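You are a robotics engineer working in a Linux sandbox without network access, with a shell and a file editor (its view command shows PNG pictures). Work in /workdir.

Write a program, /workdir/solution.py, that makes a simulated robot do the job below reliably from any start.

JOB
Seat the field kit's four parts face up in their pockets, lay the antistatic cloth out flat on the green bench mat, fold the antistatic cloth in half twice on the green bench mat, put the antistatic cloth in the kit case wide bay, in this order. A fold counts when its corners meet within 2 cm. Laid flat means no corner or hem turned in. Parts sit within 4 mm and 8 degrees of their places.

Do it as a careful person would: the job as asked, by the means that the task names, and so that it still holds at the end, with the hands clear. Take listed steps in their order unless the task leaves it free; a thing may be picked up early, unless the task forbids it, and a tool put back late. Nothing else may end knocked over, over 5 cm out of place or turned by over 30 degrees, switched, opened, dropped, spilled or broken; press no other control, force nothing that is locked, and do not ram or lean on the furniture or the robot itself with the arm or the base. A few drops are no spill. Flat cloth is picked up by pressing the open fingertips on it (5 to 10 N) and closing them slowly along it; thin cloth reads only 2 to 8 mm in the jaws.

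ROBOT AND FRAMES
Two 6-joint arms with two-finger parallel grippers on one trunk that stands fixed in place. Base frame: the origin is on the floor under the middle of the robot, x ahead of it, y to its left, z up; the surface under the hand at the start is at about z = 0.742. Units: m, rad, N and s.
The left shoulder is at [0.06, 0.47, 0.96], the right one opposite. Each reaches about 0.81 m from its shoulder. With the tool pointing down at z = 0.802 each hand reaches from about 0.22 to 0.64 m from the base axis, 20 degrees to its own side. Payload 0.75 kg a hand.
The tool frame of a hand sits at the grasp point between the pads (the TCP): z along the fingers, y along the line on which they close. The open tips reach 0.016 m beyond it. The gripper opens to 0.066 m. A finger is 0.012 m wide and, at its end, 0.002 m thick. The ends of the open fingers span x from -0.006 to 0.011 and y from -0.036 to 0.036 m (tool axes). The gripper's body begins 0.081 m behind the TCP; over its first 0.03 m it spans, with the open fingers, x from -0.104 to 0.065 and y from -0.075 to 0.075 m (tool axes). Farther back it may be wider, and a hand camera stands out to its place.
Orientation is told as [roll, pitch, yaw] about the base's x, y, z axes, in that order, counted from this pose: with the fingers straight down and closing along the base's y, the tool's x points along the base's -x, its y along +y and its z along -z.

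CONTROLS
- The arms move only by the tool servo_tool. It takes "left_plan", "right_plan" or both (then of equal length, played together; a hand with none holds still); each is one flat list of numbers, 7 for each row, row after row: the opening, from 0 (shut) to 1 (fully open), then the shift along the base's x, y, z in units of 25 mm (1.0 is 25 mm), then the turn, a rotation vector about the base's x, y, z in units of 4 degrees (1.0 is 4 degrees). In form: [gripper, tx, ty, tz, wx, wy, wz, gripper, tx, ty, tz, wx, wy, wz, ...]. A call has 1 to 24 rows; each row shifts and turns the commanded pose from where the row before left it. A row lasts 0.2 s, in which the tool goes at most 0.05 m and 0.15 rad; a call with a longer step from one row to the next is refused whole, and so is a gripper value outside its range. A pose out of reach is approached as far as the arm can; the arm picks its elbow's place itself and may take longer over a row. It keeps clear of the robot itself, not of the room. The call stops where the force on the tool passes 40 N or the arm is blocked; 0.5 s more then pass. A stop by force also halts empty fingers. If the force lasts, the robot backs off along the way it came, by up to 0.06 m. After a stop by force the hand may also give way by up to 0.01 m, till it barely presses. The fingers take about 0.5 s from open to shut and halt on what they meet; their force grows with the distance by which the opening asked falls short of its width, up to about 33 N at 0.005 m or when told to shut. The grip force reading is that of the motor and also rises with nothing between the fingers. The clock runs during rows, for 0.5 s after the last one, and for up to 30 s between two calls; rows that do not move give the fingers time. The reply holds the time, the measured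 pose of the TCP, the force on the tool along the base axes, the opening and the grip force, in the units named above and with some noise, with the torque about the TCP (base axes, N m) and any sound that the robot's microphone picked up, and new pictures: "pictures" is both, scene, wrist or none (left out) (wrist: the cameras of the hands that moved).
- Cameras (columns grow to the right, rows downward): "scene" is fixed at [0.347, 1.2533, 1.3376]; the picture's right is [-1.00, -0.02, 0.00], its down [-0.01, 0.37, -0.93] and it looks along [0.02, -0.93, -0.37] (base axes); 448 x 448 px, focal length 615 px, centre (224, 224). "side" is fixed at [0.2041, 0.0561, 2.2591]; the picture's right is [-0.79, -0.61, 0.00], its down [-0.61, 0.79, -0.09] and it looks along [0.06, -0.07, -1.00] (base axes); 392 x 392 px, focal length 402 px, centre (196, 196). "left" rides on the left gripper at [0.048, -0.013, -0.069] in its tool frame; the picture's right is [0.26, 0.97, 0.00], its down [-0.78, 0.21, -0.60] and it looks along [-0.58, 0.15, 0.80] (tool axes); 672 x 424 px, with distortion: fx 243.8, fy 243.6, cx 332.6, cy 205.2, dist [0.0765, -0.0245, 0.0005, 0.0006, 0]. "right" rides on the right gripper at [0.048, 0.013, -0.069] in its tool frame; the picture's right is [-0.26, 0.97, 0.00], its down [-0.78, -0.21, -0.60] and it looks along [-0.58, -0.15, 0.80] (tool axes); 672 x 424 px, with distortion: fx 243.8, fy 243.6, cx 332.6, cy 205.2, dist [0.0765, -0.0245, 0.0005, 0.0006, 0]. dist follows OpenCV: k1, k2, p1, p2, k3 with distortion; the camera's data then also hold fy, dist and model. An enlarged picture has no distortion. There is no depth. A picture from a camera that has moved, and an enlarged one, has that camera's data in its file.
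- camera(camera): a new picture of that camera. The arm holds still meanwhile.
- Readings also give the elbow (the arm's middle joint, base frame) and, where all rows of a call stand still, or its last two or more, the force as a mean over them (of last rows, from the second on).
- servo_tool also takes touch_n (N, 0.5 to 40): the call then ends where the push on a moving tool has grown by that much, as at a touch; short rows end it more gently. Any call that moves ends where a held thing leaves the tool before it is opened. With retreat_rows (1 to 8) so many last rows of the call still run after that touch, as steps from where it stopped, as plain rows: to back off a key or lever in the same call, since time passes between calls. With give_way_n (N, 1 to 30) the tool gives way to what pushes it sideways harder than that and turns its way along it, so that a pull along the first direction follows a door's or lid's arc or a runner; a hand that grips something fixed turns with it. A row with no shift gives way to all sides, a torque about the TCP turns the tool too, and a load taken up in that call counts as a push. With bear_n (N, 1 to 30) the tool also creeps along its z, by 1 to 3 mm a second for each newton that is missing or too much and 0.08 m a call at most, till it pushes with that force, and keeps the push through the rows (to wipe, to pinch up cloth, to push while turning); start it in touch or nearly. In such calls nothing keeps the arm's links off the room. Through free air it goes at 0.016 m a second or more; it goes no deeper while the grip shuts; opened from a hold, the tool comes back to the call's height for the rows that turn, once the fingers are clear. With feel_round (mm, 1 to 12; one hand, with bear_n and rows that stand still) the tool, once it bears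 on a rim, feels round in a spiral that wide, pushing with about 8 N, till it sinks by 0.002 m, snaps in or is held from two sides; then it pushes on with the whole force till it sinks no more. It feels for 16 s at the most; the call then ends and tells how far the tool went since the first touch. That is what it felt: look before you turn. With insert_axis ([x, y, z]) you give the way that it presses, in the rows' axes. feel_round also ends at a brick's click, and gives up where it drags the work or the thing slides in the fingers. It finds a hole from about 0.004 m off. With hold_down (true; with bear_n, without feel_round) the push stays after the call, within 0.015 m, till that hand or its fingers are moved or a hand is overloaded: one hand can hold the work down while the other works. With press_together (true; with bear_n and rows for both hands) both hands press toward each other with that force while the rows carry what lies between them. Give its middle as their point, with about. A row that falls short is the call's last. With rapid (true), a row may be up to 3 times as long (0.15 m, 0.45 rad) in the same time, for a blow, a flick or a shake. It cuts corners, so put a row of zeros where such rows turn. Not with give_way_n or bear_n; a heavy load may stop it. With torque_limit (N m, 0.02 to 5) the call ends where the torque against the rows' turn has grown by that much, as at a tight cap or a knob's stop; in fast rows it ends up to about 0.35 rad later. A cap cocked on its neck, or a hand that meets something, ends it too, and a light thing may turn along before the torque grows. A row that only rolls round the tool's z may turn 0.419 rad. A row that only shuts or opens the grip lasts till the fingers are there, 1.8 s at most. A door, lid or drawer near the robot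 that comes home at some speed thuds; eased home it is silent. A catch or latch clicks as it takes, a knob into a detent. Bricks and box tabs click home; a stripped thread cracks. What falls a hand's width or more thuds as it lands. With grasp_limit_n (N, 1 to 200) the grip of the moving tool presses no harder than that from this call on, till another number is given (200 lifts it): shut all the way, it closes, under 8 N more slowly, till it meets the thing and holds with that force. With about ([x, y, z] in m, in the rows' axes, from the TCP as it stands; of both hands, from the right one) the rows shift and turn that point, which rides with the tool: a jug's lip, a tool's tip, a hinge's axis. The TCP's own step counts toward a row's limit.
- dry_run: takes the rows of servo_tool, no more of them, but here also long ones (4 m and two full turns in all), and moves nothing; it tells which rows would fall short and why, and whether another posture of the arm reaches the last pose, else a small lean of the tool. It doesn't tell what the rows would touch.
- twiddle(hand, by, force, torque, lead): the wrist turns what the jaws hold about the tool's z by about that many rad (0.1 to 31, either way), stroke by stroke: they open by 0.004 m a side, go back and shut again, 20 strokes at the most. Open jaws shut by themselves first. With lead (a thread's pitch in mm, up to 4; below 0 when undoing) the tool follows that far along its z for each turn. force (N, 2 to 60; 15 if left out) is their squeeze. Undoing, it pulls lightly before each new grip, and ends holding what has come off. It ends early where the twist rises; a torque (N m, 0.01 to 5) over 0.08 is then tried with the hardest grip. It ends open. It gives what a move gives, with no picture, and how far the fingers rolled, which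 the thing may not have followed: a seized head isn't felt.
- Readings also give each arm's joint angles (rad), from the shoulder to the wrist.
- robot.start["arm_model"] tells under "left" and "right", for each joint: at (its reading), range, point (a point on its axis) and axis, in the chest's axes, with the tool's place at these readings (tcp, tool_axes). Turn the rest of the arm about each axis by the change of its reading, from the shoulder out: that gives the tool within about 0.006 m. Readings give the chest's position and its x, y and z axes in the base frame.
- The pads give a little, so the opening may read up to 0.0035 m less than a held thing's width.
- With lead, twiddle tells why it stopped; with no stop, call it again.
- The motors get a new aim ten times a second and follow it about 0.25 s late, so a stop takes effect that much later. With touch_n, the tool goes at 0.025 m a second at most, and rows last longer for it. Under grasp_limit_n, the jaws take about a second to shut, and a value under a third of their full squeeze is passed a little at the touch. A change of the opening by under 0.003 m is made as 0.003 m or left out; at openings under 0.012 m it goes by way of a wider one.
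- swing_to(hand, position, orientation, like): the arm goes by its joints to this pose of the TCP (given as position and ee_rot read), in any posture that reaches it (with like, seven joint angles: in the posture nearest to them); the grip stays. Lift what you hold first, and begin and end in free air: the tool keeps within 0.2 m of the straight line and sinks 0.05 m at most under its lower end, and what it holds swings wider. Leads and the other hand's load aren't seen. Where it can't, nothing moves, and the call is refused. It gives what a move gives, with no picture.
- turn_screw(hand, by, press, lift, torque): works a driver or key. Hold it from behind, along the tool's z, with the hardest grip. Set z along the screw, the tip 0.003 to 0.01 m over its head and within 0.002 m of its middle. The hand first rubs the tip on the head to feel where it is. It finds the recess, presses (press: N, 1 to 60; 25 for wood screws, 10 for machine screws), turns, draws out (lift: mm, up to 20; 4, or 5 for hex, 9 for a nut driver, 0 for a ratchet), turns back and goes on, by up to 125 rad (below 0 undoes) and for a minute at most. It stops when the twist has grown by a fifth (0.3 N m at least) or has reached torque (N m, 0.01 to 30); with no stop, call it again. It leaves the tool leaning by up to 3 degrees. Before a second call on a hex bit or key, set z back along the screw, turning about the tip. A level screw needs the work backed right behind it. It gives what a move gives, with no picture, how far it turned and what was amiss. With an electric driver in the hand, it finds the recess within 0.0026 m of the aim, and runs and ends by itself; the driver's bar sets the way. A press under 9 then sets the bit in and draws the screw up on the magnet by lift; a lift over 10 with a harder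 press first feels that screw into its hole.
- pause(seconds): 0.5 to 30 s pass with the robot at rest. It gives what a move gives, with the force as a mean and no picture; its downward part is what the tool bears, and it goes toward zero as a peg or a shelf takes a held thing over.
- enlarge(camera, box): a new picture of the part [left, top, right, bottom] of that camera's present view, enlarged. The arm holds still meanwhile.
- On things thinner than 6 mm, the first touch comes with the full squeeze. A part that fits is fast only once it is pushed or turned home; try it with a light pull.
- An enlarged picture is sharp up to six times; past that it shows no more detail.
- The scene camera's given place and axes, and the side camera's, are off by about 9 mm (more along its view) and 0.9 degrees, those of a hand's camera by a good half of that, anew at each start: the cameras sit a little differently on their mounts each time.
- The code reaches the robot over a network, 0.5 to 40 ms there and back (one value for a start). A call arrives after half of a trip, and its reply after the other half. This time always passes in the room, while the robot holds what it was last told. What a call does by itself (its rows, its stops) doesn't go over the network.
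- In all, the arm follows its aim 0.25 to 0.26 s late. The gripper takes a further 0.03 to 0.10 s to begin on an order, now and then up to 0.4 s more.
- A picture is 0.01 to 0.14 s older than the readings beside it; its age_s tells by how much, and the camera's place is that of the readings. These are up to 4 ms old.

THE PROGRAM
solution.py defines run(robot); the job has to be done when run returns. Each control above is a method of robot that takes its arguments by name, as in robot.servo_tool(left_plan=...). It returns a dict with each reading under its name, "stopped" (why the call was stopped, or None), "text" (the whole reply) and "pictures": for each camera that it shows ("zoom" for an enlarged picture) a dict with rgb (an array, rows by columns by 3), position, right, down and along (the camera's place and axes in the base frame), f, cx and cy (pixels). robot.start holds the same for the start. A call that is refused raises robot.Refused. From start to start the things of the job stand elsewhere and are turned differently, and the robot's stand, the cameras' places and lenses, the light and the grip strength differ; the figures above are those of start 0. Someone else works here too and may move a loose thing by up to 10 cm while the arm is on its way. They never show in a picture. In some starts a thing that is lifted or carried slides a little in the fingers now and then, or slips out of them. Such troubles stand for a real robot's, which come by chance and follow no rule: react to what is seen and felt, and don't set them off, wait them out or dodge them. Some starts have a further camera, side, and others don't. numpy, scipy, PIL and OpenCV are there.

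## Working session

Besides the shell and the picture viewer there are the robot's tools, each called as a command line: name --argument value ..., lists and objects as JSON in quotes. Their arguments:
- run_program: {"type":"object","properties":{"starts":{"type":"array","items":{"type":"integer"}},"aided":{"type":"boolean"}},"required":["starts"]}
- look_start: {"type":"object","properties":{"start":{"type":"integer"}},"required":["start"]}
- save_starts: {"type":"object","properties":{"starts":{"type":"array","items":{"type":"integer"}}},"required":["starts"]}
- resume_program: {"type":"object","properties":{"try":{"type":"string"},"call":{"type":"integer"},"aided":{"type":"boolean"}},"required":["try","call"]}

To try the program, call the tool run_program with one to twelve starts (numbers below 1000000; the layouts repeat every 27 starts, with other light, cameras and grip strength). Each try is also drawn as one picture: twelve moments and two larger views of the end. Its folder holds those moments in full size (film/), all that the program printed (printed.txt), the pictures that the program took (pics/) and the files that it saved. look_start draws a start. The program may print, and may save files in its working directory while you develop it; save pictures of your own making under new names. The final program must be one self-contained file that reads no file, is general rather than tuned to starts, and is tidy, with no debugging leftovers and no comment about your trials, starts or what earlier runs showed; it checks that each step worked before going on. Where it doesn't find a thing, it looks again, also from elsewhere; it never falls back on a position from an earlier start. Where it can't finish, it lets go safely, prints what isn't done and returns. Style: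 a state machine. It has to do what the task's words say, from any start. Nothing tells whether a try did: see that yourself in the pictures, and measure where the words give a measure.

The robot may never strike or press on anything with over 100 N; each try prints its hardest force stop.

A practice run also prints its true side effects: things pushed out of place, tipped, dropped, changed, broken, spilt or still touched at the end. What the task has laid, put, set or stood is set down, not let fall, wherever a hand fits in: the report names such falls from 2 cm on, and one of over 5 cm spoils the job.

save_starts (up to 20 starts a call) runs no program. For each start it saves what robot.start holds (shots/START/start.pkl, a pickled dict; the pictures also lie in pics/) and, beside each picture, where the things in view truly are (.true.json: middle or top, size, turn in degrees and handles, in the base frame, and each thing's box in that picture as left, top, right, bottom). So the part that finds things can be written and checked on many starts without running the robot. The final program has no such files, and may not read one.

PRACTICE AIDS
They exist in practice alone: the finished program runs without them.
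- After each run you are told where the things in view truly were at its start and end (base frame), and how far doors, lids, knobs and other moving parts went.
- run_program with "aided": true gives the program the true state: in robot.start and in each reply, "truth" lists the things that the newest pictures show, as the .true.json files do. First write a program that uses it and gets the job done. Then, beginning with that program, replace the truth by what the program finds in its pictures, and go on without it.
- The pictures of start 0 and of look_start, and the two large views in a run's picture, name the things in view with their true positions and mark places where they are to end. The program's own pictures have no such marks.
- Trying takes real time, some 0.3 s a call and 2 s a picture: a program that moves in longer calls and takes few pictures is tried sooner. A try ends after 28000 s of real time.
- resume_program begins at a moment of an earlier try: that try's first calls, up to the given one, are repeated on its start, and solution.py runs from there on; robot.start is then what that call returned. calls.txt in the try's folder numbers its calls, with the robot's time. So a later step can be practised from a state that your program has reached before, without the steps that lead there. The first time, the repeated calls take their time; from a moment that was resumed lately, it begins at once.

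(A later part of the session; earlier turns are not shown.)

```bash
cd /workdir; cat src/70_fold.py
```

```text
# ---------------------------------------------------------------- folding

def ridge(centre, across, opening):
    return Pinch(centre - across * opening / 2, across, opening, 0.0)


def fold_once(rig, mat, shape):
    """Pinches up the cloth's middle line at both sides, lets the halves hang together and lays them down."""
    near_left, near_right, far_right, far_left = shape.corners()
    middles = {rig.left: (near_left + far_left) / 2, rig.right: (near_right + far_right) / 2}
    along = unit(middles[rig.left] - middles[rig.right])
    held = take_up(rig, mat, {
        arm: [ridge(middles[arm] - arm.side * inset * along + X.bias * left_of(along), -left_of(along), opening) for inset, opening in X.ridges]
        for arm in rig.arms})
    if not held:
        raise Trouble("the cloth's middle can't be pinched up")
    pair = Pair(rig, mat, held)
    pair.span += X.stretch
    depth = CLOTH_SIDE / 2 - np.mean([pinch.opening for pinch in held.values()]) / 2
    tow = max(mat.right + CLOTH_SIDE - X.over - X.lefty, 0)
    last = np.array([mat.near + 0.178 + X.slant * tow, mat.right + CLOTH_SIDE / 2 - X.over])
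    log('held', [held[arm].held - middles[arm] for arm in rig.arms], [arm.gap for arm in rig.arms])
    stations = [(last - [ahead, 0], depth * height + 0.012, np.pi / 2) for ahead, height in X.lay]
    pair.carry([(pair.centre, 0.1, pair.angle), (pair.centre, depth + 0.04, pair.angle), (stations[0][0], depth + 0.04, np.pi / 2)], 0.1)
    rig.grip({arm: 0 for arm in rig.arms}, 4)
    log('hang', K())  # dev
    pair.carry(stations, 0.08)
    log('laid', K())  # dev
    let_go(rig, rig.arms, (0.5, 0))
    return last - [depth / 2, 0]


def best_path(scores, toll):
    """The column in each row along the connected path with the highest sum; each step aside costs the toll."""
    totals, steps = scores[0], []
    for row in scores[1:]:
        choices = np.stack([np.r_[-np.inf, totals[:-1]] - toll, totals, np.r_[totals[1:], -np.inf] - toll])
        steps.append(choices.argmax(0) - 1)
        totals = choices.max(0) + row
    path = [totals.argmax()]
    for step in steps[::-1]:
        path.append(path[-1] + step[path[-1]])
    return np.array(path[::-1])


def layer_edges(view, height, start, along, inward, length=0.07, layers=2):
    """How far inward of a line the cloth's outline and its top layer's edge run.

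    Seen from outside, each layer begins with a sharp rise in brightness. Where an edge arches
    up it seems farther in, so its outermost stretches count.
    """
    depths = np.arange(-0.03, 0.075, 0.0005)
    places = start + np.arange(0, length, 0.001)[:, None, None] * along + depths[:, None] * inward
    rgb, shown = view.colours(np.dstack([places, np.full(places.shape[:2], height)]))
    cloth = shrink(cloth_mask(rgb) & shown, 1)
    rims, rows = cloth.argmax(1), np.arange(len(cloth))
    usable = cloth.any(1) & shown[rows, np.maximum(rims - 6, 0)] & shown[rows, np.minimum(rims + 40, len(depths) - 1)]
    if usable.mean() < 0.28:
        raise Trouble("the cloth's edge isn't in view")
    bright = np.log(smooth(rgb[..., 0], 1.0) + 5)
    rise = np.roll(bright, -2, 1) - np.roll(bright, 2, 1)
    rise -= np.maximum(np.minimum(np.roll(rise, 6, 1), np.roll(rise, -6, 1)), 0)
    rise = np.clip(rise, -0.05, 0.15) * (np.cumsum(cloth, 1) > 6) * shrink(shown & cloth, 4)
    rise[:, -8:] = 0
    edges = rims
    for _ in range(layers - 1):
        path = best_path(rise, 0.03)
        log('line', np.median(depths[path]) * 1e3, rise[rows, path].mean(), np.median(depths[rims]) * 1e3)
        edges = np.where(gaussian_filter1d(rise[rows, path], 6) > X.band, path, edges)
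        rise *= np.arange(len(depths)) > path[:, None] + 4
    return [np.percentile(depths[found[usable]], 30) for found in (rims, edges)]


def corner_pose(arm, mat, corner, ways):
    """A pose from which the hand's camera sees a corner aslant from outside."""
    axes = tool_axes(heading(ways.sum(0)), 0.4)
    eye = at(corner + 0.01 * ways.sum(0), mat.level) - 0.2 * axes @ unit([-0.18, 0, 1])
    return eye + axes @ (arm.TIP - arm.mount[0]), axes


def corner_layers(rig, mat, corners, ways):
    """How far inside each hand's corner the outline and the top layer lie, along both ways in."""
    for arm in corners:
        arm.opening = FULL_OPENING
    rig.travel({arm: corner_pose(arm, mat, corners[arm], ways[arm]) for arm in corners})
    found = {}
    for arm, corner in corners.items():
        view, (up, across) = rig.look(arm), ways[arm]
        first = layer_edges(view, mat.level + 0.003, corner + 0.025 * across, across, up)
        second = layer_edges(view, mat.level + 0.003, corner + (max(first[1], 0) + 0.012) * up, up, across)
        found[arm] = np.array([first, second]).T
        log('layers', arm.name, found[arm].ravel() * 1e3, corner, up, K())
    return found


def rub(rig, mat, strokes, raised=0.0):
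    """Presses each hand's fingertips lightly on a spot of the top layer and slides it by a shift."""
    poses = {arm: within_reach(arm, at(spot, mat.level + raised + 0.014), arm.yaw, mat) for arm, (spot, _) in strokes.items()}
    for arm in strokes:
        arm.opening = 0.014
    rig.move({arm: [(tip + 0.03 * UP, axes), (tip, axes)] for arm, (tip, axes) in poses.items()}, 0.12)
    rig.settle(poses, 0.003, 2)
    rig.move({arm: [(tip - 0.014 * UP, axes)] for arm, (tip, axes) in poses.items()}, 0.03)
    rig.grip({arm: arm.opening for arm in strokes}, 6, bear_n=X.rub)
    start, led = {arm: arm.pose()[0] for arm in strokes}, {arm: np.zeros(3) for arm in strokes}

    def slid(arm):
        return (arm.pose()[0] - start[arm]) * [1, 1, 0]
    for _ in range(14):
        behind = {arm: at(shift, 0) - slid(arm) for arm, (_, shift) in strokes.items()}
        leads = {arm: rest * min(0.8, 0.006 / np.linalg.norm(rest)) for arm, rest in behind.items()
                 if rest[:2] @ unit(strokes[arm][1]) > 0.0015}
        if not leads or rig.shift({arm: [(arm.opening, lead / 2)] * 2 for arm, lead in leads.items()}, bear_n=X.rub):
            break
        for arm, lead in leads.items():
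            led[arm] += lead
    for arm in strokes: log('rub', arm.name, strokes[arm][1] * 1e3, slid(arm) * 1e3, led[arm] * 1e3, (start[arm] - poses[arm][0]) * 1e3)  # dev
    rig.shift({arm: [(arm.opening, 0.7 * (slid(arm) - led[arm]) + 0.004 * UP)] + [(arm.opening, 0.012 * UP)] * 3 for arm in strokes})


def even_out(rig, mat, corners, along):
    """Draws the strip's top layer out till it lies on the lower one at the given hands' corners.

    A top layer that hides the lower one is first drawn back. Returns the outline's and the top layer's
    corner at each hand, or None if they don't come to meet.
    """
    up, both = -left_of(along), len(corners) == 2
    ways = {arm: np.array([up, -arm.side * along]) for arm in corners}
    uncoverings = {arm: 2 for arm in corners}
    for _ in range(9):
        found = corner_layers(rig, mat, corners, ways)
        short, inset = ({arm: np.diff(found[arm][:, way])[0] for arm in corners} for way in (0, 1))
        slant = both * sum(arm.side * short[arm] for arm in corners)
        aside = both * (-1.15 * sum(arm.side * inset[arm] for arm in corners) - X.aside)
        for arm in corners:
            arm.yaw = heading(ways[arm].sum(0))
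        hidden = [arm for arm in corners if short[arm] < 0.0035 and uncoverings[arm] > 0]
        if hidden:
            rub(rig, mat, {arm: (corners[arm] + [0.115, 0.035] @ ways[arm], 0.01 * up) for arm in hidden})
            uncoverings = {arm: uncoverings[arm] - (arm in hidden) for arm in corners}
        elif max(short.values()) < (X.even if both else 0.011) and abs(aside) < X.even2:
            return {arm: corners[arm] + found[arm] @ ways[arm] for arm in corners}
        else:
            pulls = {arm: 0.85 * max(short[arm] - X.shy, 0) + 0.15 * arm.side * slant for arm in corners}
            rub(rig, mat, {arm: (corners[arm] + (found[arm][1] + 0.03) @ ways[arm], (arm.side * 0.001 - aside) * along - pulls[arm] * up)
                           for arm in corners})
            uncoverings = {arm: int(np.hypot(pulls[arm], aside) > 0.011) for arm in corners}
    return None


def fold_again(rig, mat, corners):
    """Takes both layers at the strip's open right corner and swings that half over onto the left one.

    The end juts over the mat's edge, so the outer finger gets below the lower layer. The swing runs low and
    wide, which keeps the far corner from rolling under, and the hand leans into it so as not to kink the cloth.
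    Returns where the packet then lies.
    """
    left, arm = rig.arms
    near_left, near_right = corners[left][0], corners[arm][0]
    inward = unit(near_left - near_right)
    along = -left_of(inward)
    bite = max(X.bite2, 0.006 - MAT_HALF[1] - mat.to_local(near_right)[1])
    pinches = [Pinch(near_right + (X.inset2 + more) * along, inward, bite + more / 2, X.margin2, X.drop) for more in (0, 0.008, 0.016)]
    log('overhang', -MAT_HALF[1] - mat.to_local(near_right)[1], near_right, near_left, K())
    X.force = X.force2  # dev
    held = take_up(rig, mat, {arm: pinches}, 0.015, TWO_LAYERS)
    X.force = 5; rig.robot.camera(camera='right'); log('taken', arm.gap, K())  # dev
    if not held:
        raise Trouble("the strip's end can't be taken up")
    grasp = held[arm]
    inset = (grasp.spot - near_right) @ along
    tow = -max(near_left[1] - X.lefty, 0.01) * (inward + X.slant * along)
    start = grasp.held + tow
    rig.move({arm: [(at(start, mat.level + 0.025), grasp.pose[1])]}, 0.06)
    evened = even_out(rig, mat, {left: near_left + tow}, inward)
    if not evened:
        raise Trouble("the strip's layers have shifted")
    near_left = evened[left].mean(0)
    rig.travel({left: parked(left)})
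    inward = unit(near_left + inset * along - start)
    along = -left_of(inward)
    goal = near_left + inset * along - (grasp.bite - X.out2) * inward

    def station(share, aside, height, swing, lean):
        return within_reach(arm, at(start + share * (goal - start) + aside * along, mat.level + height),
                            heading(along) + swing, mat, [(direction(heading(inward) + swing), lean)])
    for step in X.arc:
        if rig.move({arm: [station(*step)]}, 0.08) or arm.gap < EMPTY_JAWS:
            raise Trouble("the strip's end didn't come along")
        log('arc', step[0], arm.gap, 'lean %.2f' % (-arm.pose()[1][:2, 2] @ direction(heading(inward) + step[3])), K()); step[0] > X.show and scene_zoom(rig, at(near_left + 0.08 * along - 0.1 * inward, mat.level + 0.03), 0.3)  # dev
    rig.settle({arm: station(*X.arc[-1])}, 0.0015, 4)
    log('placed', arm.pose()[0], goal, K())
    withdraw(rig, arm)
    log('open', K())
    uncurl(rig, mat, arm, near_left, inward, X.brush)
    rig.travel({arm: parked(arm)})
    return near_left + (along - inward) * CLOTH_SIDE / 4


def uncurl(rig, mat, arm, corner, outward, height):
    """One finger skids away from the packet's open corner, holding the other just high enough to brush it flat."""
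    arm.opening = FULL_OPENING
    tip = at(corner + (0.014 - FULL_OPENING / 2) * outward - X.side * left_of(outward), mat.level + 0.008)
    pose = within_reach(arm, tip, heading(outward) - np.pi / 2, mat, [(outward, height / FULL_OPENING)])
    rig.move({arm: [(tip + lift * UP, pose[1]) for lift in (0.06, 0.015)]}, 0.15)
    rig.settle({arm: (tip + 0.012 * UP, pose[1])}, 0.002, 3)
    rig.move({arm: [(tip - 0.004 * UP, pose[1])]}, 0.03)
    rig.grip({arm: FULL_OPENING}, 6, bear_n=X.rub)
    for _ in range(3):
        log('uncurl', (arm.pose()[0] - tip) * 1e3, 'rise %.4f' % (-FULL_OPENING * arm.pose()[1][:2, 2] @ outward), K())
        astray = cross(outward, arm.pose()[0] - tip) * left_of(outward)
        rig.shift({arm: [(FULL_OPENING, at(0.02 * outward - astray, 0) / 4)] * 4}, bear_n=X.rub)
    log('uncurl', (arm.pose()[0] - tip) * 1e3, 'rise %.4f' % (-FULL_OPENING * arm.pose()[1][:2, 2] @ outward), K())
    rig.shift({arm: [(FULL_OPENING, 0.012 * UP)] * 4})



# ---------------------------------------------------------------- stowing

class Packet:
    """The twice folded cloth, whose second crease faces about the way given as pointing."""

    def __init__(self, shape, pointing):
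        corners = shape.corners()
        facing = [cross(direction(pointing), unit(side)) for side in np.roll(corners, -1, 0) - corners]
        self.corner, one, other, _ = np.roll(corners, 1 - np.argmax(facing), 0)
        self.ways = np.array([unit(one - self.corner), left_of(unit(one - self.corner))])
        self.centre = corners.mean(0)
        over = X.overs[np.random.default_rng(int(corners.sum() * 1e6)).integers(len(X.overs))]  # dev
        self.pinches = [Pinch(shape.edge_near((one + other) / 2)[0], left_of(other - one), bite, 0.008, over=over)
                        for bite in (X.biteC, X.biteC + 0.008)]

    def look_at_corner(self, rig, mat, arm):
        """Sees anew where the open corner is. Returns how far inside it the top layer's corner lies, along both ways."""
        up, across = self.ways
        eye_over(rig, mat, arm, self.corner - X.vy * up + X.vx * across, heading(-across), X.vt, X.vh)
        height = mat.level + 0.006
        view = rig.look_closely(arm, at(self.corner + 0.025 * (up + across), height), 0.16)
        for start in (0.04, 0.012):
            rim, top = layer_edges(view, height, self.corner + start * across, across, up, 0.035, 4)
            far_rim, far_top = layer_edges(view, height, self.corner + (top + 0.008) * up, up, across, 0.035, 4)
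            if top - rim > 0.009:
                far_rim, _ = layer_edges(view, height, self.corner + (rim + 0.003) * up, up, across, top - rim - 0.006, 1)
            self.corner = self.corner + [rim, far_rim] @ self.ways
        log('corner', np.array([top - rim, far_top - far_rim]) * 1e3, self.corner, up, view.position, K())
        W.hist.append('q%d,%d:%d' % ((top - rim) * 1e3, (far_top - far_rim) * 1e3, xy()[-1]))  # dev
        return np.array([top - rim, far_top - far_rim])

    def rub_forward(self, rig, mat, short):
        arm, spot = rig.right, self.corner + (short + X.spot) @ self.ways
        arm.yaw = arm.bearing(spot)
        rub(rig, mat, {arm: (spot, -(short - np.clip(short, -X.shy2, X.shy2)) @ self.ways)}, 0.004)
        log('rubbed', K())

    def bring_round(self, rig, mat):
        """Raises the second crease and swings it round towards the left hand. Returns where the packet then lies.

        The packet turns about a point near its inner rear corner, so that all of it is drawn and none is pushed.
        """
        arm = rig.right
        held = take_up(rig, mat, {arm: self.pinches}, 0.025)
        if not held:
            raise Trouble("the packet can't be taken up")
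        start, inward = held[arm].held, held[arm].inward
        pivot = start + 0.147 * inward - X.pivot * left_of(inward)
        pivot[1] = min(pivot[1], mat.left - 0.175)
        ways = np.linspace(heading(-inward), X.most, 25)
        stations = [(way, 0.13, X.low) for way in ways] + [(X.most, 0.145, 0.035), (X.most, 0.152, 0.012)]
        poses = [within_reach(arm, at(pivot + ahead * direction(way) - X.pivot * left_of(direction(way)), mat.level + height),
                              arm.yaw + way - ways[0], mat, [(-left_of(direction(way)), X.bank * (height > 0.02))], direction(way))
                 for way, ahead, height in stations]
        for part in (poses[:8], poses[8:16], poses[16:25], poses[25:]):
            draw_packet(rig, arm, part, 0.07)
        let_go(rig, [arm], 0.3 * direction(X.most), 0.03)
        return poses[-1][0][:2] - 0.06 * direction(X.most)

    def stow(self, rig, mat, most_short):
        """Takes the packet by its second crease and draws it low over the case's rim into the bay.

        If the grasp has drawn the top layer back by too much, it is put down again. Returns where it then lies.
        """
        arm = rig.left
        held = take_up(rig, mat, {arm: self.pinches})
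        if not held:
            raise Trouble("the packet can't be taken up")
        log('stow', K())  # dev
        start, bay, way = held[arm].held, mat.case.to_base(BAY_CENTRE), mat.case.axes[:, 1]
        goal = bay + direction(heading(way) - 0.05) * (distance(start, self.centre) + 0.008)
        twist, length = wrap(heading(way) - heading(self.ways[0])), (goal - start) @ way

        def pose(point, height, share):
            yaw = arm.yaw + share * twist
            return within_reach(arm, at(point, mat.level + height), yaw, mat, [(-direction(yaw), held[arm].tilt)])
        draw_packet(rig, arm, [pose(start + 0.04 * (goal - start), X.high, 0)], 0.08)
        self.corner = self.corner + 0.025 * self.ways[0]
        if np.linalg.norm(self.look_at_corner(rig, mat, rig.right)) > most_short:
            draw_packet(rig, arm, [pose(start + 0.025 * self.ways[0], 0.035, 0), pose(start + 0.03 * self.ways[0], 0.012, 0)], 0.07)
            let_go(rig, [arm], 0.3 * self.ways[0], 0.03)
            return self.centre
        rig.travel({rig.right: parked(rig.right)})
        for station in ((goal - 0.6 * length * way, X.high, 0.6), (goal - 0.3 * length * way, X.high, 0.9),
                        (goal - 0.02 * way, 0.05, 1), (goal, 0.02, 1)):
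            draw_packet(rig, arm, [pose(*station)], 0.08)
        let_go(rig, [arm], 0.3 * way, 0.02)
        return bay


def draw_packet(rig, arm, poses, speed):
    if rig.move({arm: poses}, speed) or arm.gap < EMPTY_JAWS:
        raise Trouble("the packet didn't come along")
    log('stow' if arm.side > 0 else 'round', K())


def is_strip(shape):
    return 0.42 < shape.cover < 0.56


def is_packet(shape):
    return 0.22 < shape.cover < 0.31 and shape.length < 0.28


def lies_in_bay(shape, mat):
    beyond = outside(mat.case, shape.points, BAY_HALF, BAY_CENTRE)
    log('bay?', beyond.max(), np.mean(beyond < 0.002))
    return np.mean(beyond < 0.002) > 0.85 or distance(shape.centre, mat.case.to_base(BAY_CENTRE)) < 0.02
```

```bash
cd /workdir; cat src/80_job.py; cat j1m.py; cat q1m.py
```

```text
# ---------------------------------------------------------------- the state machine

class Job:
    """Each state does or checks one step and returns the next state. After trouble the hands let go and look anew."""

    MOST_VISITS = {"calibrate": 4, "seat_part": 28, "check_kit": 6, "turn_part_over": 10, "spread": 70,
                   "fold_once": 10, "fold_again": 9, "stow": 14}
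    STEPS = ("seating the parts", "laying the cloth flat", "folding it once", "folding it again", "stowing it")

    def __init__(self, robot):
        self.robot, self.rig = robot, Rig(robot)
        self.mat = self.kit = self.spreader = self.shape = self.packet = self.guess = None
        self.loose, self.steps_done, self.visits = list(PARTS), 0, {}
        self.near_misses, self.stowings, self.rubs, self.pointing = 0, 0, 0, 0.0

    def run(self):
        state = self.calibrate
        while state:
            name = state.__name__
            self.visits[name] = self.visits.get(name, 0) + 1
            if self.visits[name] > self.MOST_VISITS.get(name, 80):
                break
            log('STATE', name)
            try:
                state = state()
            except (Trouble, self.robot.Refused) as trouble:
                print("%s: %s" % (name, str(trouble)[:70]))
                log('TROUBLE', trouble)
                state = self.recover(state)
        self.clear_hands()
        print("not done: " + ", ".join(self.STEPS[self.steps_done:]) if self.steps_done < len(self.STEPS) else "done")

    def recover(self, state):
        """Sets down what the hands hold. Returns the state that takes a fresh look."""
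        at_kit = state in (self.seat_part, self.turn_part_over, self.check_kit)
        try:
            if at_kit:
                self.kit.put_back()
            elif self.mat:
                put_cloth_down(self.rig, self.mat)
        except (Trouble, self.robot.Refused) as trouble:
            print("letting go: %s" % trouble)
        if state == self.turn_part_over:
            return self.seat_part
        return state if at_kit or not self.mat else self.check_cloth

    def clear_hands(self):
        for arm in self.rig.arms:
            arm.opening = FULL_OPENING
            if arm.pose()[0][2] < BENCH_HEIGHT + 0.12:
                self.rig.move({arm: [shifted(arm, 0.1 * UP)]})
            self.rig.move({arm: [parked(arm)]})

    def calibrate(self):
        self.mat = survey(self.rig, 0.15 * np.sin(2 * (self.visits["calibrate"] - 1)))
        self.kit, self.spreader = Kit(self.rig, self.mat), Spreader(self.rig, self.mat)
        self.guess = self.mat.centre + [-0.03, -0.35]
        W.mat = self.mat; log('mat', self.mat.numbers(), self.mat.level)  # dev
        return self.seat_part

    def seat_part(self):
        kit = self.kit
        kit.locate(self.loose)
        self.loose.sort(key=lambda part: (part in kit.places or part.name not in kit.taken_from, part not in kit.places))
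        if self.loose[0] in kit.places:
            if kit.seat(self.loose[0]):
                self.loose.pop(0)
            return self.seat_part if self.loose else self.check_kit
        if self.loose[0].name in kit.taken_from:
            return self.turn_part_over
        raise Trouble("the %s isn't to be seen" % self.loose[0].name)

    def turn_part_over(self):
        self.kit.turn_over(self.loose[0])
        W.hist.append('T'); log('TURNED', rel(self.loose[0]))  # dev
        return self.seat_part

    def check_kit(self):
        self.loose = self.kit.unseated()
        W.hist.append('P%d' % self.visits.get('seat_part', 0)); log('KIT', [rel(p) for p in PARTS])  # dev
        if self.loose:
            return self.seat_part
        self.steps_done = max(self.steps_done, 1)
        return self.check_cloth

    def check_cloth(self):
        """Goes on from the furthest step that the cloth's shape bears out."""
        shape = self.shape = see_cloth(self.rig, self.mat, self.guess)
        self.guess = shape.centre
        report(self)  # dev
        if self.steps_done >= 4 and is_packet(shape) and self.stowings < 7:
            self.packet = Packet(shape, self.pointing)
            if lies_in_bay(shape, self.mat):
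                return self.check_bay
            if shape.centre[1] < self.mat.left and (self.pointing < 0 or not self.packet.pinches[0].plan(self.rig.left, self.mat)):
                return self.turn_packet
            return self.square_up if shape.centre[1] < self.mat.left else self.stow
        if self.steps_done == 3 and is_strip(shape):
            return self.fold_again
        folded, self.steps_done = self.steps_done >= 3 and shape.cover < 0.6, 1
        if shape.cover > 0.8 and lies_flat(shape, self.mat, min(self.near_misses / 6, 1)):
            self.steps_done = 2
            return self.fold_once
        self.near_misses += shape.cover > 0.9
        return self.unfold if folded and shape.centre[1] < self.mat.left - 0.05 else self.spread

    def spread(self):
        self.guess = self.spreader.step(self.shape)
        return self.check_cloth

    def unfold(self):
        self.guess = self.spreader.unfold(self.shape)
        return self.check_cloth

    def fold_once(self):
        tag('fold1')  # dev
        self.guess, self.steps_done = fold_once(self.rig, self.mat, self.shape), 3
        tag('F1')  # dev
        return self.check_cloth

    def fold_again(self):
        tag('fold2')  # dev
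        rig, mat = self.rig, self.mat
        left, right = self.shape.corners()[:2]
        corners = even_out(rig, mat, {rig.left: left, rig.right: right}, unit(left - right))
        W.hist.append('E:%s' % (xy()[:2] if corners else 'no')); log('EVEN', K())  # dev
        if not corners:
            return self.unfold
        self.guess, self.pointing = fold_again(rig, mat, corners), -np.pi / 2
        self.steps_done, self.stowings, self.rubs = 4, 0, 0
        tag('F2')  # dev
        return self.check_cloth

    def turn_packet(self):
        self.stowings += 1
        self.guess, self.pointing = self.packet.bring_round(self.rig, self.mat), 1.4
        tag('BR')  # dev
        return self.check_cloth

    def square_up(self):
        """Drawing the packet about sets its top layer back. On the mat, which grips the lowest layer, that can be undone."""
        short = self.packet.look_at_corner(self.rig, self.mat, self.rig.right)
        if abs(short).max() < X.good or self.rubs >= X.rubs:
            return self.stow
        self.rubs += 1
        self.packet.rub_forward(self.rig, self.mat, short)
        tag('SQ')  # dev
        return self.check_cloth

    def stow(self):
        self.stowings, self.rubs = self.stowings + 1, 0
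        self.kit.locate([])
        self.guess = self.packet.stow(self.rig, self.mat, X.most_short if self.stowings < 4 else np.inf)
        tag('ST')  # dev
        return self.check_cloth

    def check_bay(self):
        short = self.packet.look_at_corner(self.rig, self.mat, self.rig.left)
        if np.linalg.norm(short) > X.bay_short and self.visits["check_bay"] < 3:
            self.steps_done = 1
            return self.spread
        self.steps_done = 5
        return None


def run(robot):
    Job(robot).run()
class DevJob(Job):
    MOST_VISITS=dict(Job.MOST_VISITS,spread=22,fold_once=3,fold_again=3,stow=4)
def run(robot):
    import traceback
    W.robot=robot=Logged(robot); W.hist=[]; W.mat=None; job=DevJob(robot)
    try: job.run()
    except Exception as e: log(traceback.format_exc()); W.hist.append('EXC '+repr(e)[:90])
    print(round(robot.t),*W.hist); saved(job.rig,W.mat)
class ClothJob(Job):
    MOST_VISITS=dict(Job.MOST_VISITS,spread=16,fold_once=2,fold_again=2,stow=4)
    def seat_part(s):
        s.mat.case=Frame(*s.mat.to_base([0.028,0.362]),s.mat.yaw); s.loose=[]; s.steps_done=1
        return s.check_cloth
    def spread(s):
        return Job.spread(s) if W.robot.t<520 else None
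    def unfold(s):
        return Job.unfold(s) if W.robot.t<420 else None
def run(robot):
    import traceback
    W.robot=robot=Logged(robot); W.hist=[]; W.mat=None; job=ClothJob(robot)
    try: job.run()
    except Exception as e: log(traceback.format_exc()); W.hist.append('EXC '+repr(e)[:90])
    print(round(robot.t),*W.hist); saved(job.rig,W.mat)
```

```bash
cd /workdir; cat src/50_pinch.py src/60_flatten.py
```

```text
# ---------------------------------------------------------------- taking up cloth

GRIPPER_BODY = np.array([[x, y * side, -0.097] for x, y in ((-0.104, 0.04), (0.0, 0.075), (0.065, 0.05)) for side in (1, -1)])
LEAST_HAND_GAP = 0.012
EMPTY_JAWS = 0.0012
TWO_LAYERS = 0.00195
KIT_HEIGHT = 0.042


def leaned(axes, towards, angle):
    """The tool with its body leaning towards a level direction."""
    return turn(np.cross(UP, at(unit(towards), 0)) * angle) @ axes


def outside(frame, points, half, centre=0.0):
    """How far the points lie outside an oblong; negative within it."""
    return (abs(frame.to_local(points)[..., :2] - centre) - half).max(-1)


def headroom(mat, tip, axes):
    """How far the gripper's body stays above the bench, and above the case with the parts in it."""
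    points = tip + GRIPPER_BODY @ axes.T
    over_case = outside(mat.case, points, CASE.size[:2] / 2) < 0.025
    over_parts = mat.case.to_local(points)[:, 0] < BAY_CENTRE[0] - BAY_HALF + 0.01
    return (points[:, 2] - mat.level - over_case * np.where(over_parts, KIT_HEIGHT, CASE.size[2])).min()


def bare_for_fingers(mat, points):
    return bool(np.all((outside(mat.case, points, CASE.size[:2] / 2) > 0.012) | (outside(mat.case, points, BAY_HALF, BAY_CENTRE) < -0.012)))


def within_reach(arm, tip, yaw, mat, leans=(), forwards=None):
    """The pose nearest to the wanted one that the arm reaches with the gripper's body clear."""
    bearing = arm.bearing(tip)
    outwards = direction(bearing)
    changes = sorted(itertools.product(np.arange(-0.6, 1.5, 0.05), (0, 0.3, 0.6, 1.0)), key=lambda c: abs(c[0]) + c[1])
    for shortfall in np.arange(0, 0.4, 0.01):
        for tilt, untwist in changes:
            axes = tool_axes(bearing + np.clip(yaw - bearing, untwist - 2.9, 2.9 - untwist))
            for towards, angle in (*leans, (-(outwards if forwards is None else forwards), tilt)):
                axes = leaned(axes, towards, angle)
            point = tip - at(outwards, 0) * shortfall
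            rise = max(0, 0.008 - headroom(mat, point, axes))
            if rise < 0.012 + shortfall and arm.reaches(point + rise * UP, axes):
                return point + rise * UP, axes
    raise Trouble("the %s hand can't get there" % arm.name)


def shifted(arm, shift):
    """The tool's pose moved by the shift, leaning back or falling short as its reach demands."""
    tip, axes = arm.pose()
    outwards = direction(arm.bearing(tip))
    for shortfall, tilt in itertools.product(np.arange(0, 0.1, 0.01), np.arange(0, 0.3, 0.05)):
        pose = tip + shift - at(outwards, 0) * shortfall, leaned(axes, -outwards, tilt)
        if arm.reaches(*pose):
            return pose
    return tip + shift, axes


class Pinch:
    """Cloth is taken at an edge: the inner finger lands a bite inside it and the outer one a margin outside.

    With a margin the outer finger sweeps the edge up, with all its layers, while the inner one stays put.
    Without one both fingers stand on the cloth and gather its top layer.
    """

    def __init__(self, edge, inward, bite, margin=0.006, drop=0.0, over=0.0):
        self.edge, self.inward, self.bite, self.margin = edge, unit(inward), bite, margin
        self.scoops, self.drop, self.over = margin > 0, drop, over
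        self.opening = self.yaw = self.tilt = self.closing = self.pose = self.held = self.spot = self.depth = None

    def plan(self, arm, mat, lean=0.0):
        """Finds a pose with both fingertips on the level and room to press. Tells whether there is one."""
        bearing = arm.bearing(self.edge)
        off_line = wrap(bearing - heading(self.inward) - np.pi / 2, np.pi)
        choices = itertools.product(np.arange(0, min(0.7, abs(off_line)) + 0.01, 0.1),
                                    np.arange(lean, 0.76, 0.05))
        for twist, tilt in sorted(choices, key=lambda choice: 2 * choice[0] + choice[1]):
            self.yaw = bearing - off_line + twist * np.sign(off_line)
            self.closing = direction(heading(self.inward) + twist * np.sign(off_line))
            margin = self.margin + 0.005 * np.tan(twist) * self.scoops
            self.opening = self.bite + margin
            tip, axes = at(self.edge + self.closing * (self.bite - margin) / 2, mat.level), tool_axes(self.yaw, tilt)
            if (all(arm.reaches(tip + axes[:, 2] * depth, axes) for depth in (0.02, -0.05))
                    and arm.joints_for(tip, axes)[2] > 0.62 and headroom(mat, tip, axes) > 0.006
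                    and bare_for_fingers(mat, self.edge + np.outer([-margin, self.bite], self.closing))):
                self.pose, self.tilt = (tip + 0.006 * UP, leaned(axes, -self.closing, self.roll(0))), tilt
                return True
        return False

    def roll(self, share):
        """The lean that keeps the outer finger on the mat when this share of the opening is closed."""
        if self.drop:
            return (self.drop if self.opening * (1 - share) > self.bite - X.caught else X.after) / self.opening
        return self.scoops * min((X.thick - X.sink * share) / (self.opening * (1 - share) + 0.002), X.maxroll)

    def roll_rows(self, arm, angle, shift=np.zeros(3), count=2):
        spin = np.cross(at(self.closing, 0), UP) * angle
        return [(arm.opening, (shift + 1e-4 * UP - np.cross(spin, self.pose[1] @ arm.TIP)) / count, spin / count)] * count

    def slide(self):
        return at(self.closing, 0) * (self.opening / 2 + self.over) * self.scoops


def plan_pinches(rig, mat, pinches):
    """Plans the pinches so that the two grippers stay apart. Tells whether that works."""
    for lean in np.arange(0, 0.72, 0.05):
        if not all(pinch.plan(arm, mat, lean) for arm, pinch in pinches.items()):
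            return False
        poses = [[(pinches[arm].pose[0] + shift, pinches[arm].pose[1]) for shift in (0.03 * UP, pinches[arm].slide())]
                 if arm in pinches else [arm.pose()] for arm in rig.arms]
        if min(hand_gap(*pair) for pair in itertools.product(*poses)) > LEAST_HAND_GAP:
            return True
    return False


def close_on_cloth(rig, pinches):
    """Presses the open fingers down, then in turns slides each tool as its pinch asks and shuts it a little."""
    force = X.force
    start = {arm: arm.pose()[0] for arm in pinches}
    rig.grip({arm: arm.opening for arm in pinches}, 7, bear_n=force)
    pressed = {arm: arm.pose()[0] for arm in pinches}  # dev
    led = {arm: np.zeros(3) for arm in pinches}
    count = int(np.ceil(max(pinch.opening for pinch in pinches.values()) / X.step))
    track = {arm: [] for arm in pinches}  # dev

    def slid(arm):
        return (arm.pose()[0] - start[arm]) * [1, 1, 0]
    for step in range(count - 1):
        for attempt in range(X.attempts):
            rows = {}
            for arm, pinch in pinches.items():
                way = at(pinch.closing, 0)
                behind = pinch.slide() * (step + 1) / (count - 0.5) - slid(arm)
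                lead = np.clip(behind @ way, 0, 0.006) * way + X.across * (behind - (behind @ way) * way)
                if attempt and np.linalg.norm(lead) < 0.002:
                    continue
                lead += way * X.lead * pinch.scoops * (step == 0)
                led[arm] += lead
                roll = pinch.roll((step + 0.5) / count) - pinch.roll(max(step - 0.5, 0) / count)
                rows[arm] = pinch.roll_rows(arm, roll * (not attempt), lead)
            if rows and rig.shift(rows, bear_n=force):
                led = {arm: slid(arm) for arm in pinches}
                rig.grip({arm: arm.opening for arm in pinches}, 4, bear_n=force)
        rig.shift({arm: [(pinch.opening * (1 - (step + 1) / count) * (step < count - 2), np.zeros(3))]
                   for arm, pinch in pinches.items()}, **X.pics)
        for arm in pinches: track[arm].append(int(round(slid(arm)[:2] @ pinches[arm].closing * 1e3)))  # dev
    for arm, pinch in pinches.items():
        pinch.held = arm.pose()[0][:2]
        pinch.spot = start[arm][:2] + pinch.closing * pinch.opening / 2
        pinch.depth = (pinch.spot - pinch.edge) @ pinch.closing
        log('slid', arm.name, (pressed[arm] - start[arm])[:2] @ pinch.closing, slid(arm)[:2] @ pinch.closing, pinch.opening / 2, 'across', cross(pinch.closing, slid(arm)), X.force, X.thick, pinch.depth, track[arm])
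    rig.shift({arm: [(0, at(0.6 * (slid(arm) - led[arm]), 0.008))] + [(0, 3e-5 * UP)] * 2 for arm in pinches})


def take_up(rig, mat, choices, lift=0.035, least_gap=EMPTY_JAWS):
    """Tries each arm's pinches in turn till all hold cloth. Returns the pinches that hold, or None."""
    waiting, held = {arm: list(pinches) for arm, pinches in choices.items()}, {}
    heights = 0.09, 0.025
    while waiting and all(waiting.values()):
        pinches = {arm: rest.pop(0) for arm, rest in waiting.items()}
        if X.vary: X.force, X.thick = X.vary()  # dev
        if not plan_pinches(rig, mat, pinches):
            log('no pose')
            break

        def above(height):
            return {arm: (pinch.pose[0] + height * UP, pinch.pose[1]) for arm, pinch in pinches.items()}
        for arm, pinch in pinches.items():
            arm.opening, arm.yaw = pinch.opening, pinch.yaw
            draw([(pinch.pose[0][:2], arm.yaw, pinch.opening)])
        if rig.move({arm: [above(height)[arm] for height in heights] for arm in pinches}, 0.2):
            break
        heights = 0.025,
        rig.settle(above(0.018), 0.002, 2)
        rig.move({arm: [pose] for arm, pose in above(0).items()}, 0.06)
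        rig.settle(above(0), 0.0015, 4)
        close_on_cloth(rig, pinches)
        rig.move({arm: [(at(pinch.held, mat.level + lift), pinch.pose[1])] for arm, pinch in pinches.items()}, 0.06)
        for arm, pinch in pinches.items():
            log('P', arm.name, 'scoop' if pinch.scoops else 'ridge', pinch.bite, 'tilt %.2f' % np.arccos(-pinch.pose[1][2, 2]), arm.gap, 'OK' if arm.gap > EMPTY_JAWS else 'fail')
            if arm.gap > least_gap:
                held[arm] = pinch
                del waiting[arm]
    if waiting:
        let_go(rig, list(choices))
        return None
    return held


def let_go(rig, arms, away=(0.0, 0.0), opening=0.028, clear=0.012):
    """Opens the fingers while drawing them away from the cloth's edge, and lifts the hands once they are clear of it."""
    for arm in arms:
        arm.opening = opening
    rig.move({arm: [shifted(arm, at(away, 0) * 0.012)] for arm in arms}, 0.03)
    rig.grip({arm: opening for arm in arms})
    rig.move({arm: [shifted(arm, at(away, 0) * clear + height * UP) for height in (0.02, 0.07)] for arm in arms}, 0.12)


def withdraw(rig, arm, opening=0.02):
    """Lets go with a leaning hand: the upper finger lifts, then both slide back along their own length."""
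    axes = arm.pose()[1]
    arm.opening = opening
    rig.move({arm: [shifted(arm, axes[:, 1] * np.sign(axes[2, 1]) * opening / 2)]}, 0.03)
    rig.move({arm: [shifted(arm, -0.025 * axes[:, 2])]}, 0.05)
    rig.move({arm: [shifted(arm, 0.07 * UP)]}, 0.12)


class Pair:
    """Both hands with cloth between them, moved as one. Its angle is that of the line from right to left."""

    def __init__(self, rig, mat, held):
        self.rig, self.mat = rig, mat
        left, right = (held[arm].held for arm in rig.arms)
        self.centre, self.span = (left + right) / 2, distance(left, right)
        self.angle = np.pi / 2 + wrap(heading(left - right) - np.pi / 2)
        self.twists = {arm: arm.yaw - self.angle for arm in rig.arms}

    def poses(self, centre, height, angle, pitch=(0.0, 0.0), splay=(0.0, 0.0), turns=(0.0, 0.0)):
        """Pitch leans the tools' bodies to the left of the line; splay leans them apart, more so where needed."""
        along = direction(angle)
        for more in np.arange(0, 1.0, 0.1):
            poses = {arm: within_reach(arm, at(centre + along * arm.side * self.span / 2, self.mat.level + height),
                                       angle + self.twists[arm] + own_turn, self.mat,
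                                       [(along * arm.side, own_splay + more), (left_of(along), own_pitch)])
                     for arm, own_pitch, own_splay, own_turn in zip(self.rig.arms, pitch, splay, turns)}
            if hand_gap(*poses.values()) > LEAST_HAND_GAP:
                return poses
        raise Trouble("the hands have no room side by side")

    def carry(self, stations, speed):
        poses = [self.poses(*station) for station in stations]
        stop = self.rig.move({arm: [pose[arm] for pose in poses] for arm in self.rig.arms}, speed)
        if stop:
            raise Trouble("carrying the cloth: " + stop)
        if min(arm.gap for arm in self.rig.arms) < EMPTY_JAWS:
            raise Trouble("the cloth slipped out of a hand")

    def arrive(self, *station):
        poses = self.poses(*station)
        self.rig.move({arm: [pose] for arm, pose in poses.items()}, 0.05)
        self.rig.settle(poses, 0.0015, 4)


def put_cloth_down(rig, mat):
    """Whatever cloth the hands still hold is brought over the mat, lowered and let go."""
    holding = [arm for arm in rig.arms if arm.opening == 0 and arm.gap > EMPTY_JAWS]
    empty = [arm for arm in rig.arms if arm not in holding]
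    for arm in empty:
        arm.opening = FULL_OPENING
        rig.move({arm: [shifted(arm, 0.06 * UP)]})
        rig.move({arm: [parked(arm)]})
    if holding:
        tips = np.array([arm.pose()[0] for arm in holding])
        middle = tips.mean(0)
        over = at(np.clip(middle[:2], mat.centre - [0.1, 0.1], mat.centre + [0.0, 0.05]), middle[2]) - middle
        for shift in (over, (mat.level + 0.025 - tips[:, 2].min()) * UP):
            rig.move({arm: [shifted(arm, shift)] for arm in holding}, 0.1)
        let_go(rig, holding)


# ---------------------------------------------------------------- laying the cloth flat

def tip_pinches(tip, bite=0.028):
    return [Pinch(tip.point, tip.inward, bite), Pinch(tip.point, tip.inward, bite + 0.014)]


def top_layer_pinches(tip):
    return [Pinch(tip.point, tip.inward, 0.04 + inset, -inset) for inset in (0.004, 0.012, 0.02)]


def edge_pinches(shape, index, bites=(0.02, 0.028, 0.038)):
    return [Pinch(*shape.edge(index), bite) for bite in bites]


def assign_hands(rig, mat, one, other):
    """Which hand takes which list of pinches, or None if neither way works."""
    for left, right in sorted([(one, other), (other, one)], key=lambda pair: pair[1][0].edge[1] - pair[0][0].edge[1]):
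        if (abs(wrap(heading(left[0].edge - right[0].edge) - np.pi / 2)) < 1.7
                and plan_pinches(rig, mat, {rig.left: left[0], rig.right: right[0]})):
            return {rig.left: left, rig.right: right}
    return None


def hem_holds(rig, mat, shape, luck):
    """Two-handed holds on the straight edges that leave a square corner, the most promising first."""
    holds = []
    for tip, sense in itertools.product([tip for tip in shape.tips if tip.square], (1, -1)):
        last, end = shape.straight_from(tip, sense)
        length, bow = distance(tip.point, shape.point(last)), shape.bow(tip.index, last)
        if not 0.23 < length < 0.37:
            continue
        whole = bool(end and end.square and length > 0.31)
        inset = sense * (8 if whole else 10)
        hands = assign_hands(rig, mat, edge_pinches(shape, tip.index + inset),
                             tip_pinches(end) if end and end.angle < 1.3 else edge_pinches(shape, last - inset))
        if hands:
            skew = abs(wrap(heading(tip.point - shape.point(last)) - np.pi / 2, np.pi))
            holds.append((min(length, 0.335) + 0.04 * whole - bow - 0.04 * skew + luck.normal(0, 0.005), hands, whole and skew < 0.5))
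    return [hold[1:] for hold in sorted(holds, key=lambda hold: -hold[0])]


def diagonal_hold(rig, mat, shape):
    """For cloth drawn out long: its leading end, and a hem a little way from the trailing corner."""
    if shape.length < 0.37 or len(shape.tips) < 2:
        return None
    ends = max(itertools.combinations(shape.tips, 2), key=lambda pair: distance(pair[0].point, pair[1].point))
    trailing, leading = sorted(ends, key=lambda tip: tip.point[1])
    if not 1.0 < trailing.angle < 2.0:
        return None
    steps = max((shape.straight_from(trailing, sense)[0] - trailing.index for sense in (1, -1)), key=abs)
    index = trailing.index + np.sign(steps) * int(np.clip(abs(steps) - 3, 16, 40))
    return assign_hands(rig, mat, tip_pinches(leading), edge_pinches(shape, index))


def outlying_tip(rig, mat, shape, luck):
    """A corner that sticks out of the heap and that the right hand can take."""
    drawn = shape.centre[1] > mat.right
    tips = sorted(shape.tips, key=lambda tip: tip.angle - 6 * distance(tip.point, shape.centre)
                  + 8 * tip.point[1] * drawn + luck.normal(0, 0.25))
    tips += [Tip(index, *shape.edge(index), np.pi) for index in luck.integers(len(shape.points), size=12)]
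    return next((tip for tip in tips if tip.point[1] > mat.right - 0.24 and tip_pinches(tip)[0].plan(rig.right, mat)), None)


def side_tip(rig, mat, shape):
    """The corner farthest from the long axis of drawn-out cloth, if the right hand can take it."""
    if shape.length < 0.37 or len(shape.tips) < 3:
        return None
    one, other = max(itertools.combinations([tip.point for tip in shape.tips], 2), key=lambda pair: distance(*pair))
    tip = max(shape.tips, key=lambda tip: abs(cross(other - one, tip.point - one)))
    return tip if top_layer_pinches(tip)[0].plan(rig.right, mat) else None


def fetch_back(rig, mat, shape, luck):
    """Cloth that lies beyond the right hand's reach is lifted by the left and laid on the mat."""
    arm = rig.left
    spots = shape.centre + luck.normal(0, 0.03, (30, 2))
    pinches = [Pinch(spot, left_of(direction(arm.bearing(spot))), 0.05, -0.005) for spot in spots if shape.holds(spot)]
    if not take_up(rig, mat, {arm: [pinch for pinch in pinches if pinch.plan(arm, mat)][:3]}):
        raise Trouble("the cloth can't be taken up")
    start, end = arm.pose()[0][:2], mat.centre + [-0.1, 0.02]
    if rig.move({arm: [within_reach(arm, at(point, mat.level + height), arm.yaw, mat) for point, height in
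                       ((start, 0.15), (start, 0.33), (end + [0, 0.06], 0.33), (end + [0, 0.03], 0.15), (end, 0.03))]}, 0.15):
        raise Trouble("the cloth is caught")
    let_go(rig, [arm])
    return end


def draw_out(rig, mat, tip, pinches):
    """Lifts the cloth by one corner and draws it out over the mat, so that another corner trails."""
    arm = rig.right
    if not take_up(rig, mat, {arm: pinches}):
        return tip.point
    start, first_yaw = arm.pose()[0][:2], arm.yaw
    yaw = 0.5 + wrap(first_yaw + np.pi / 2 - heading(tip.inward) - 0.5, np.pi)
    top, end = mat.centre + [-0.09, -0.36], mat.centre + [-0.09, 0.18]

    def through(stations):
        return {arm: [within_reach(arm, at(point, mat.level + height), turned, mat) for point, height, turned in stations]}
    stop = rig.move(through([(start, 0.15, first_yaw), ((start + top) / 2, 0.33, (first_yaw + yaw) / 2), (top, 0.46, yaw)]), 0.2)
    stop = stop or rig.grip({arm: 0}, 3) or rig.move(through(
        [(top + (end - top) * 0.87 * share, 0.45 - 0.41 * share, yaw) for share in (0.25, 0.5, 0.75, 1)] + [(end, 0.012, yaw)]), 0.15)
    if stop:
        raise Trouble("drawing the cloth out: " + stop)
    let_go(rig, [arm], (0, 1))
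    return mat.centre + [-0.09, -0.05]


def hang(pair, centre, height):
    """Lifts the cloth clear of the bench and brings it square to the robot above the given point."""
    pair.carry([(pair.centre + (centre - pair.centre) * share, min(level, height), pair.angle + (np.pi / 2 - pair.angle) * share)
                for share, level in ((0.05, 0.13), (0.3, 0.25), (0.65, height), (1, height))], 0.17)
    pair.rig.grip({arm: 0 for arm in pair.rig.arms}, 3)


def lay_out(rig, mat, hands, depth, backwards=False):
    """Hangs the cloth from both hands and lays it down, drawing it smooth. Tells whether it was taken up."""
    held = take_up(rig, mat, hands)
    if not held:
        return False
    pair = Pair(rig, mat, held)
    y = mat.left - 0.025 - max(CLOTH_SIDE, pair.span + 0.02) / 2
    first, last = (mat.near + depth + 0.07, mat.near + 0.045) if backwards else (mat.near - 0.005, mat.near + depth + 0.015)
    hang(pair, np.array([first, y]), depth + 0.05)
    stations = [(0, depth + 0.01), (0.3, depth * 0.73)]
    stations += [(0.6, depth * 0.38), (0.88, 0.04), (1, 0.012)] if backwards else [(0.6, depth * 0.48), (0.88, 0.08), (1, 0.04)]
    pair.carry([(np.array([first + (last - first) * share, y]), height, np.pi / 2) for share, height in stations], 0.12)
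    let_go(rig, rig.arms, (np.sign(last - first), 0))
    return True


def lies_flat(shape, mat, leeway):
    """Whether the outline is the full square, on the mat. Leeway, from 0 to 1, allows for ripples and raised corners."""
    corners = shape.corners()
    sides = np.linalg.norm(corners - np.roll(corners, 1, 0), axis=1)
    missing = max(np.linalg.norm(shape.points - corner, axis=1).min() for corner in corners)
    overhang = (abs(mat.to_local(corners)) - MAT_HALF).max()
    log('flat?', shape.cover, sides, missing, overhang)
    return (shape.cover > 0.955 - 0.022 * leeway and sides.min() > CLOTH_SIDE - 0.015 - 0.008 * leeway
            and missing < 0.011 + 0.01 * leeway and overhang < 0.004)


class Spreader:
    """Chooses and does the next move that opens the cloth further."""

    def __init__(self, rig, mat):
        self.rig, self.mat, self.luck = rig, mat, np.random.default_rng(0)
        self.best, self.idle, self.backwards, self.slanted, self.hemmed = 0.0, 0, False, False, False

    def step(self, shape):
        """Returns where the cloth should lie afterwards."""
        rig, mat = self.rig, self.mat
        if shape.points[:, 1].max() > mat.left + 0.08:
            return fetch_back(rig, mat, shape, self.luck)
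        self.idle = 0 if shape.cover > min(self.best + 0.04, 0.8) else self.idle + 1
        self.best = max(self.best, shape.cover)
        holds = hem_holds(rig, mat, shape, self.luck) if shape.cover > (0.56 if self.hemmed else 0.38) else []
        diagonal = None if holds or shape.cover < max(0.42 * self.slanted, 0.56 * self.hemmed) else diagonal_hold(rig, mat, shape)
        self.slanted = bool(diagonal)
        if self.idle > 3 or not (holds or diagonal):
            doubled = self.idle > 1 or self.hemmed and shape.cover < 0.56
            self.best, self.idle = (0.0, 0) if self.idle > 3 else (self.best, self.idle)
            self.hemmed, tip = False, doubled and side_tip(rig, mat, shape)
            if tip:
                tag('side')  # dev
                self.best, self.idle = 0.0, 0
                return draw_out(rig, mat, tip, top_layer_pinches(tip))
            tag('drag')  # dev
            tip = outlying_tip(rig, mat, shape, self.luck)
            if tip is None:
                return fetch_back(rig, mat, shape, self.luck)
            return draw_out(rig, mat, tip, tip_pinches(tip) + top_layer_pinches(tip)[1:2])
        hands, clean = holds[0] if holds else (diagonal, False)
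        self.hemmed = bool(holds)
        self.backwards = clean and shape.cover > 0.88 and not self.backwards
        tag('back' if self.backwards else 'hem' if holds else 'kite')  # dev
        laid = lay_out(rig, mat, hands, CLOTH_SIDE - 0.02 if holds else 0.28, self.backwards)
        return mat.centre + [-0.05, 0] if laid else shape.centre

    def unfold(self, shape):
        """Opens a poor fold by lifting the top layer at its open corner."""
        self.best, self.idle, self.backwards = 0.0, 0, False
        tip = min(shape.tips, key=lambda tip: distance(tip.point, shape.corners()[1]))
        tag('unfold')  # dev
        return draw_out(self.rig, self.mat, tip, top_layer_pinches(tip))
```

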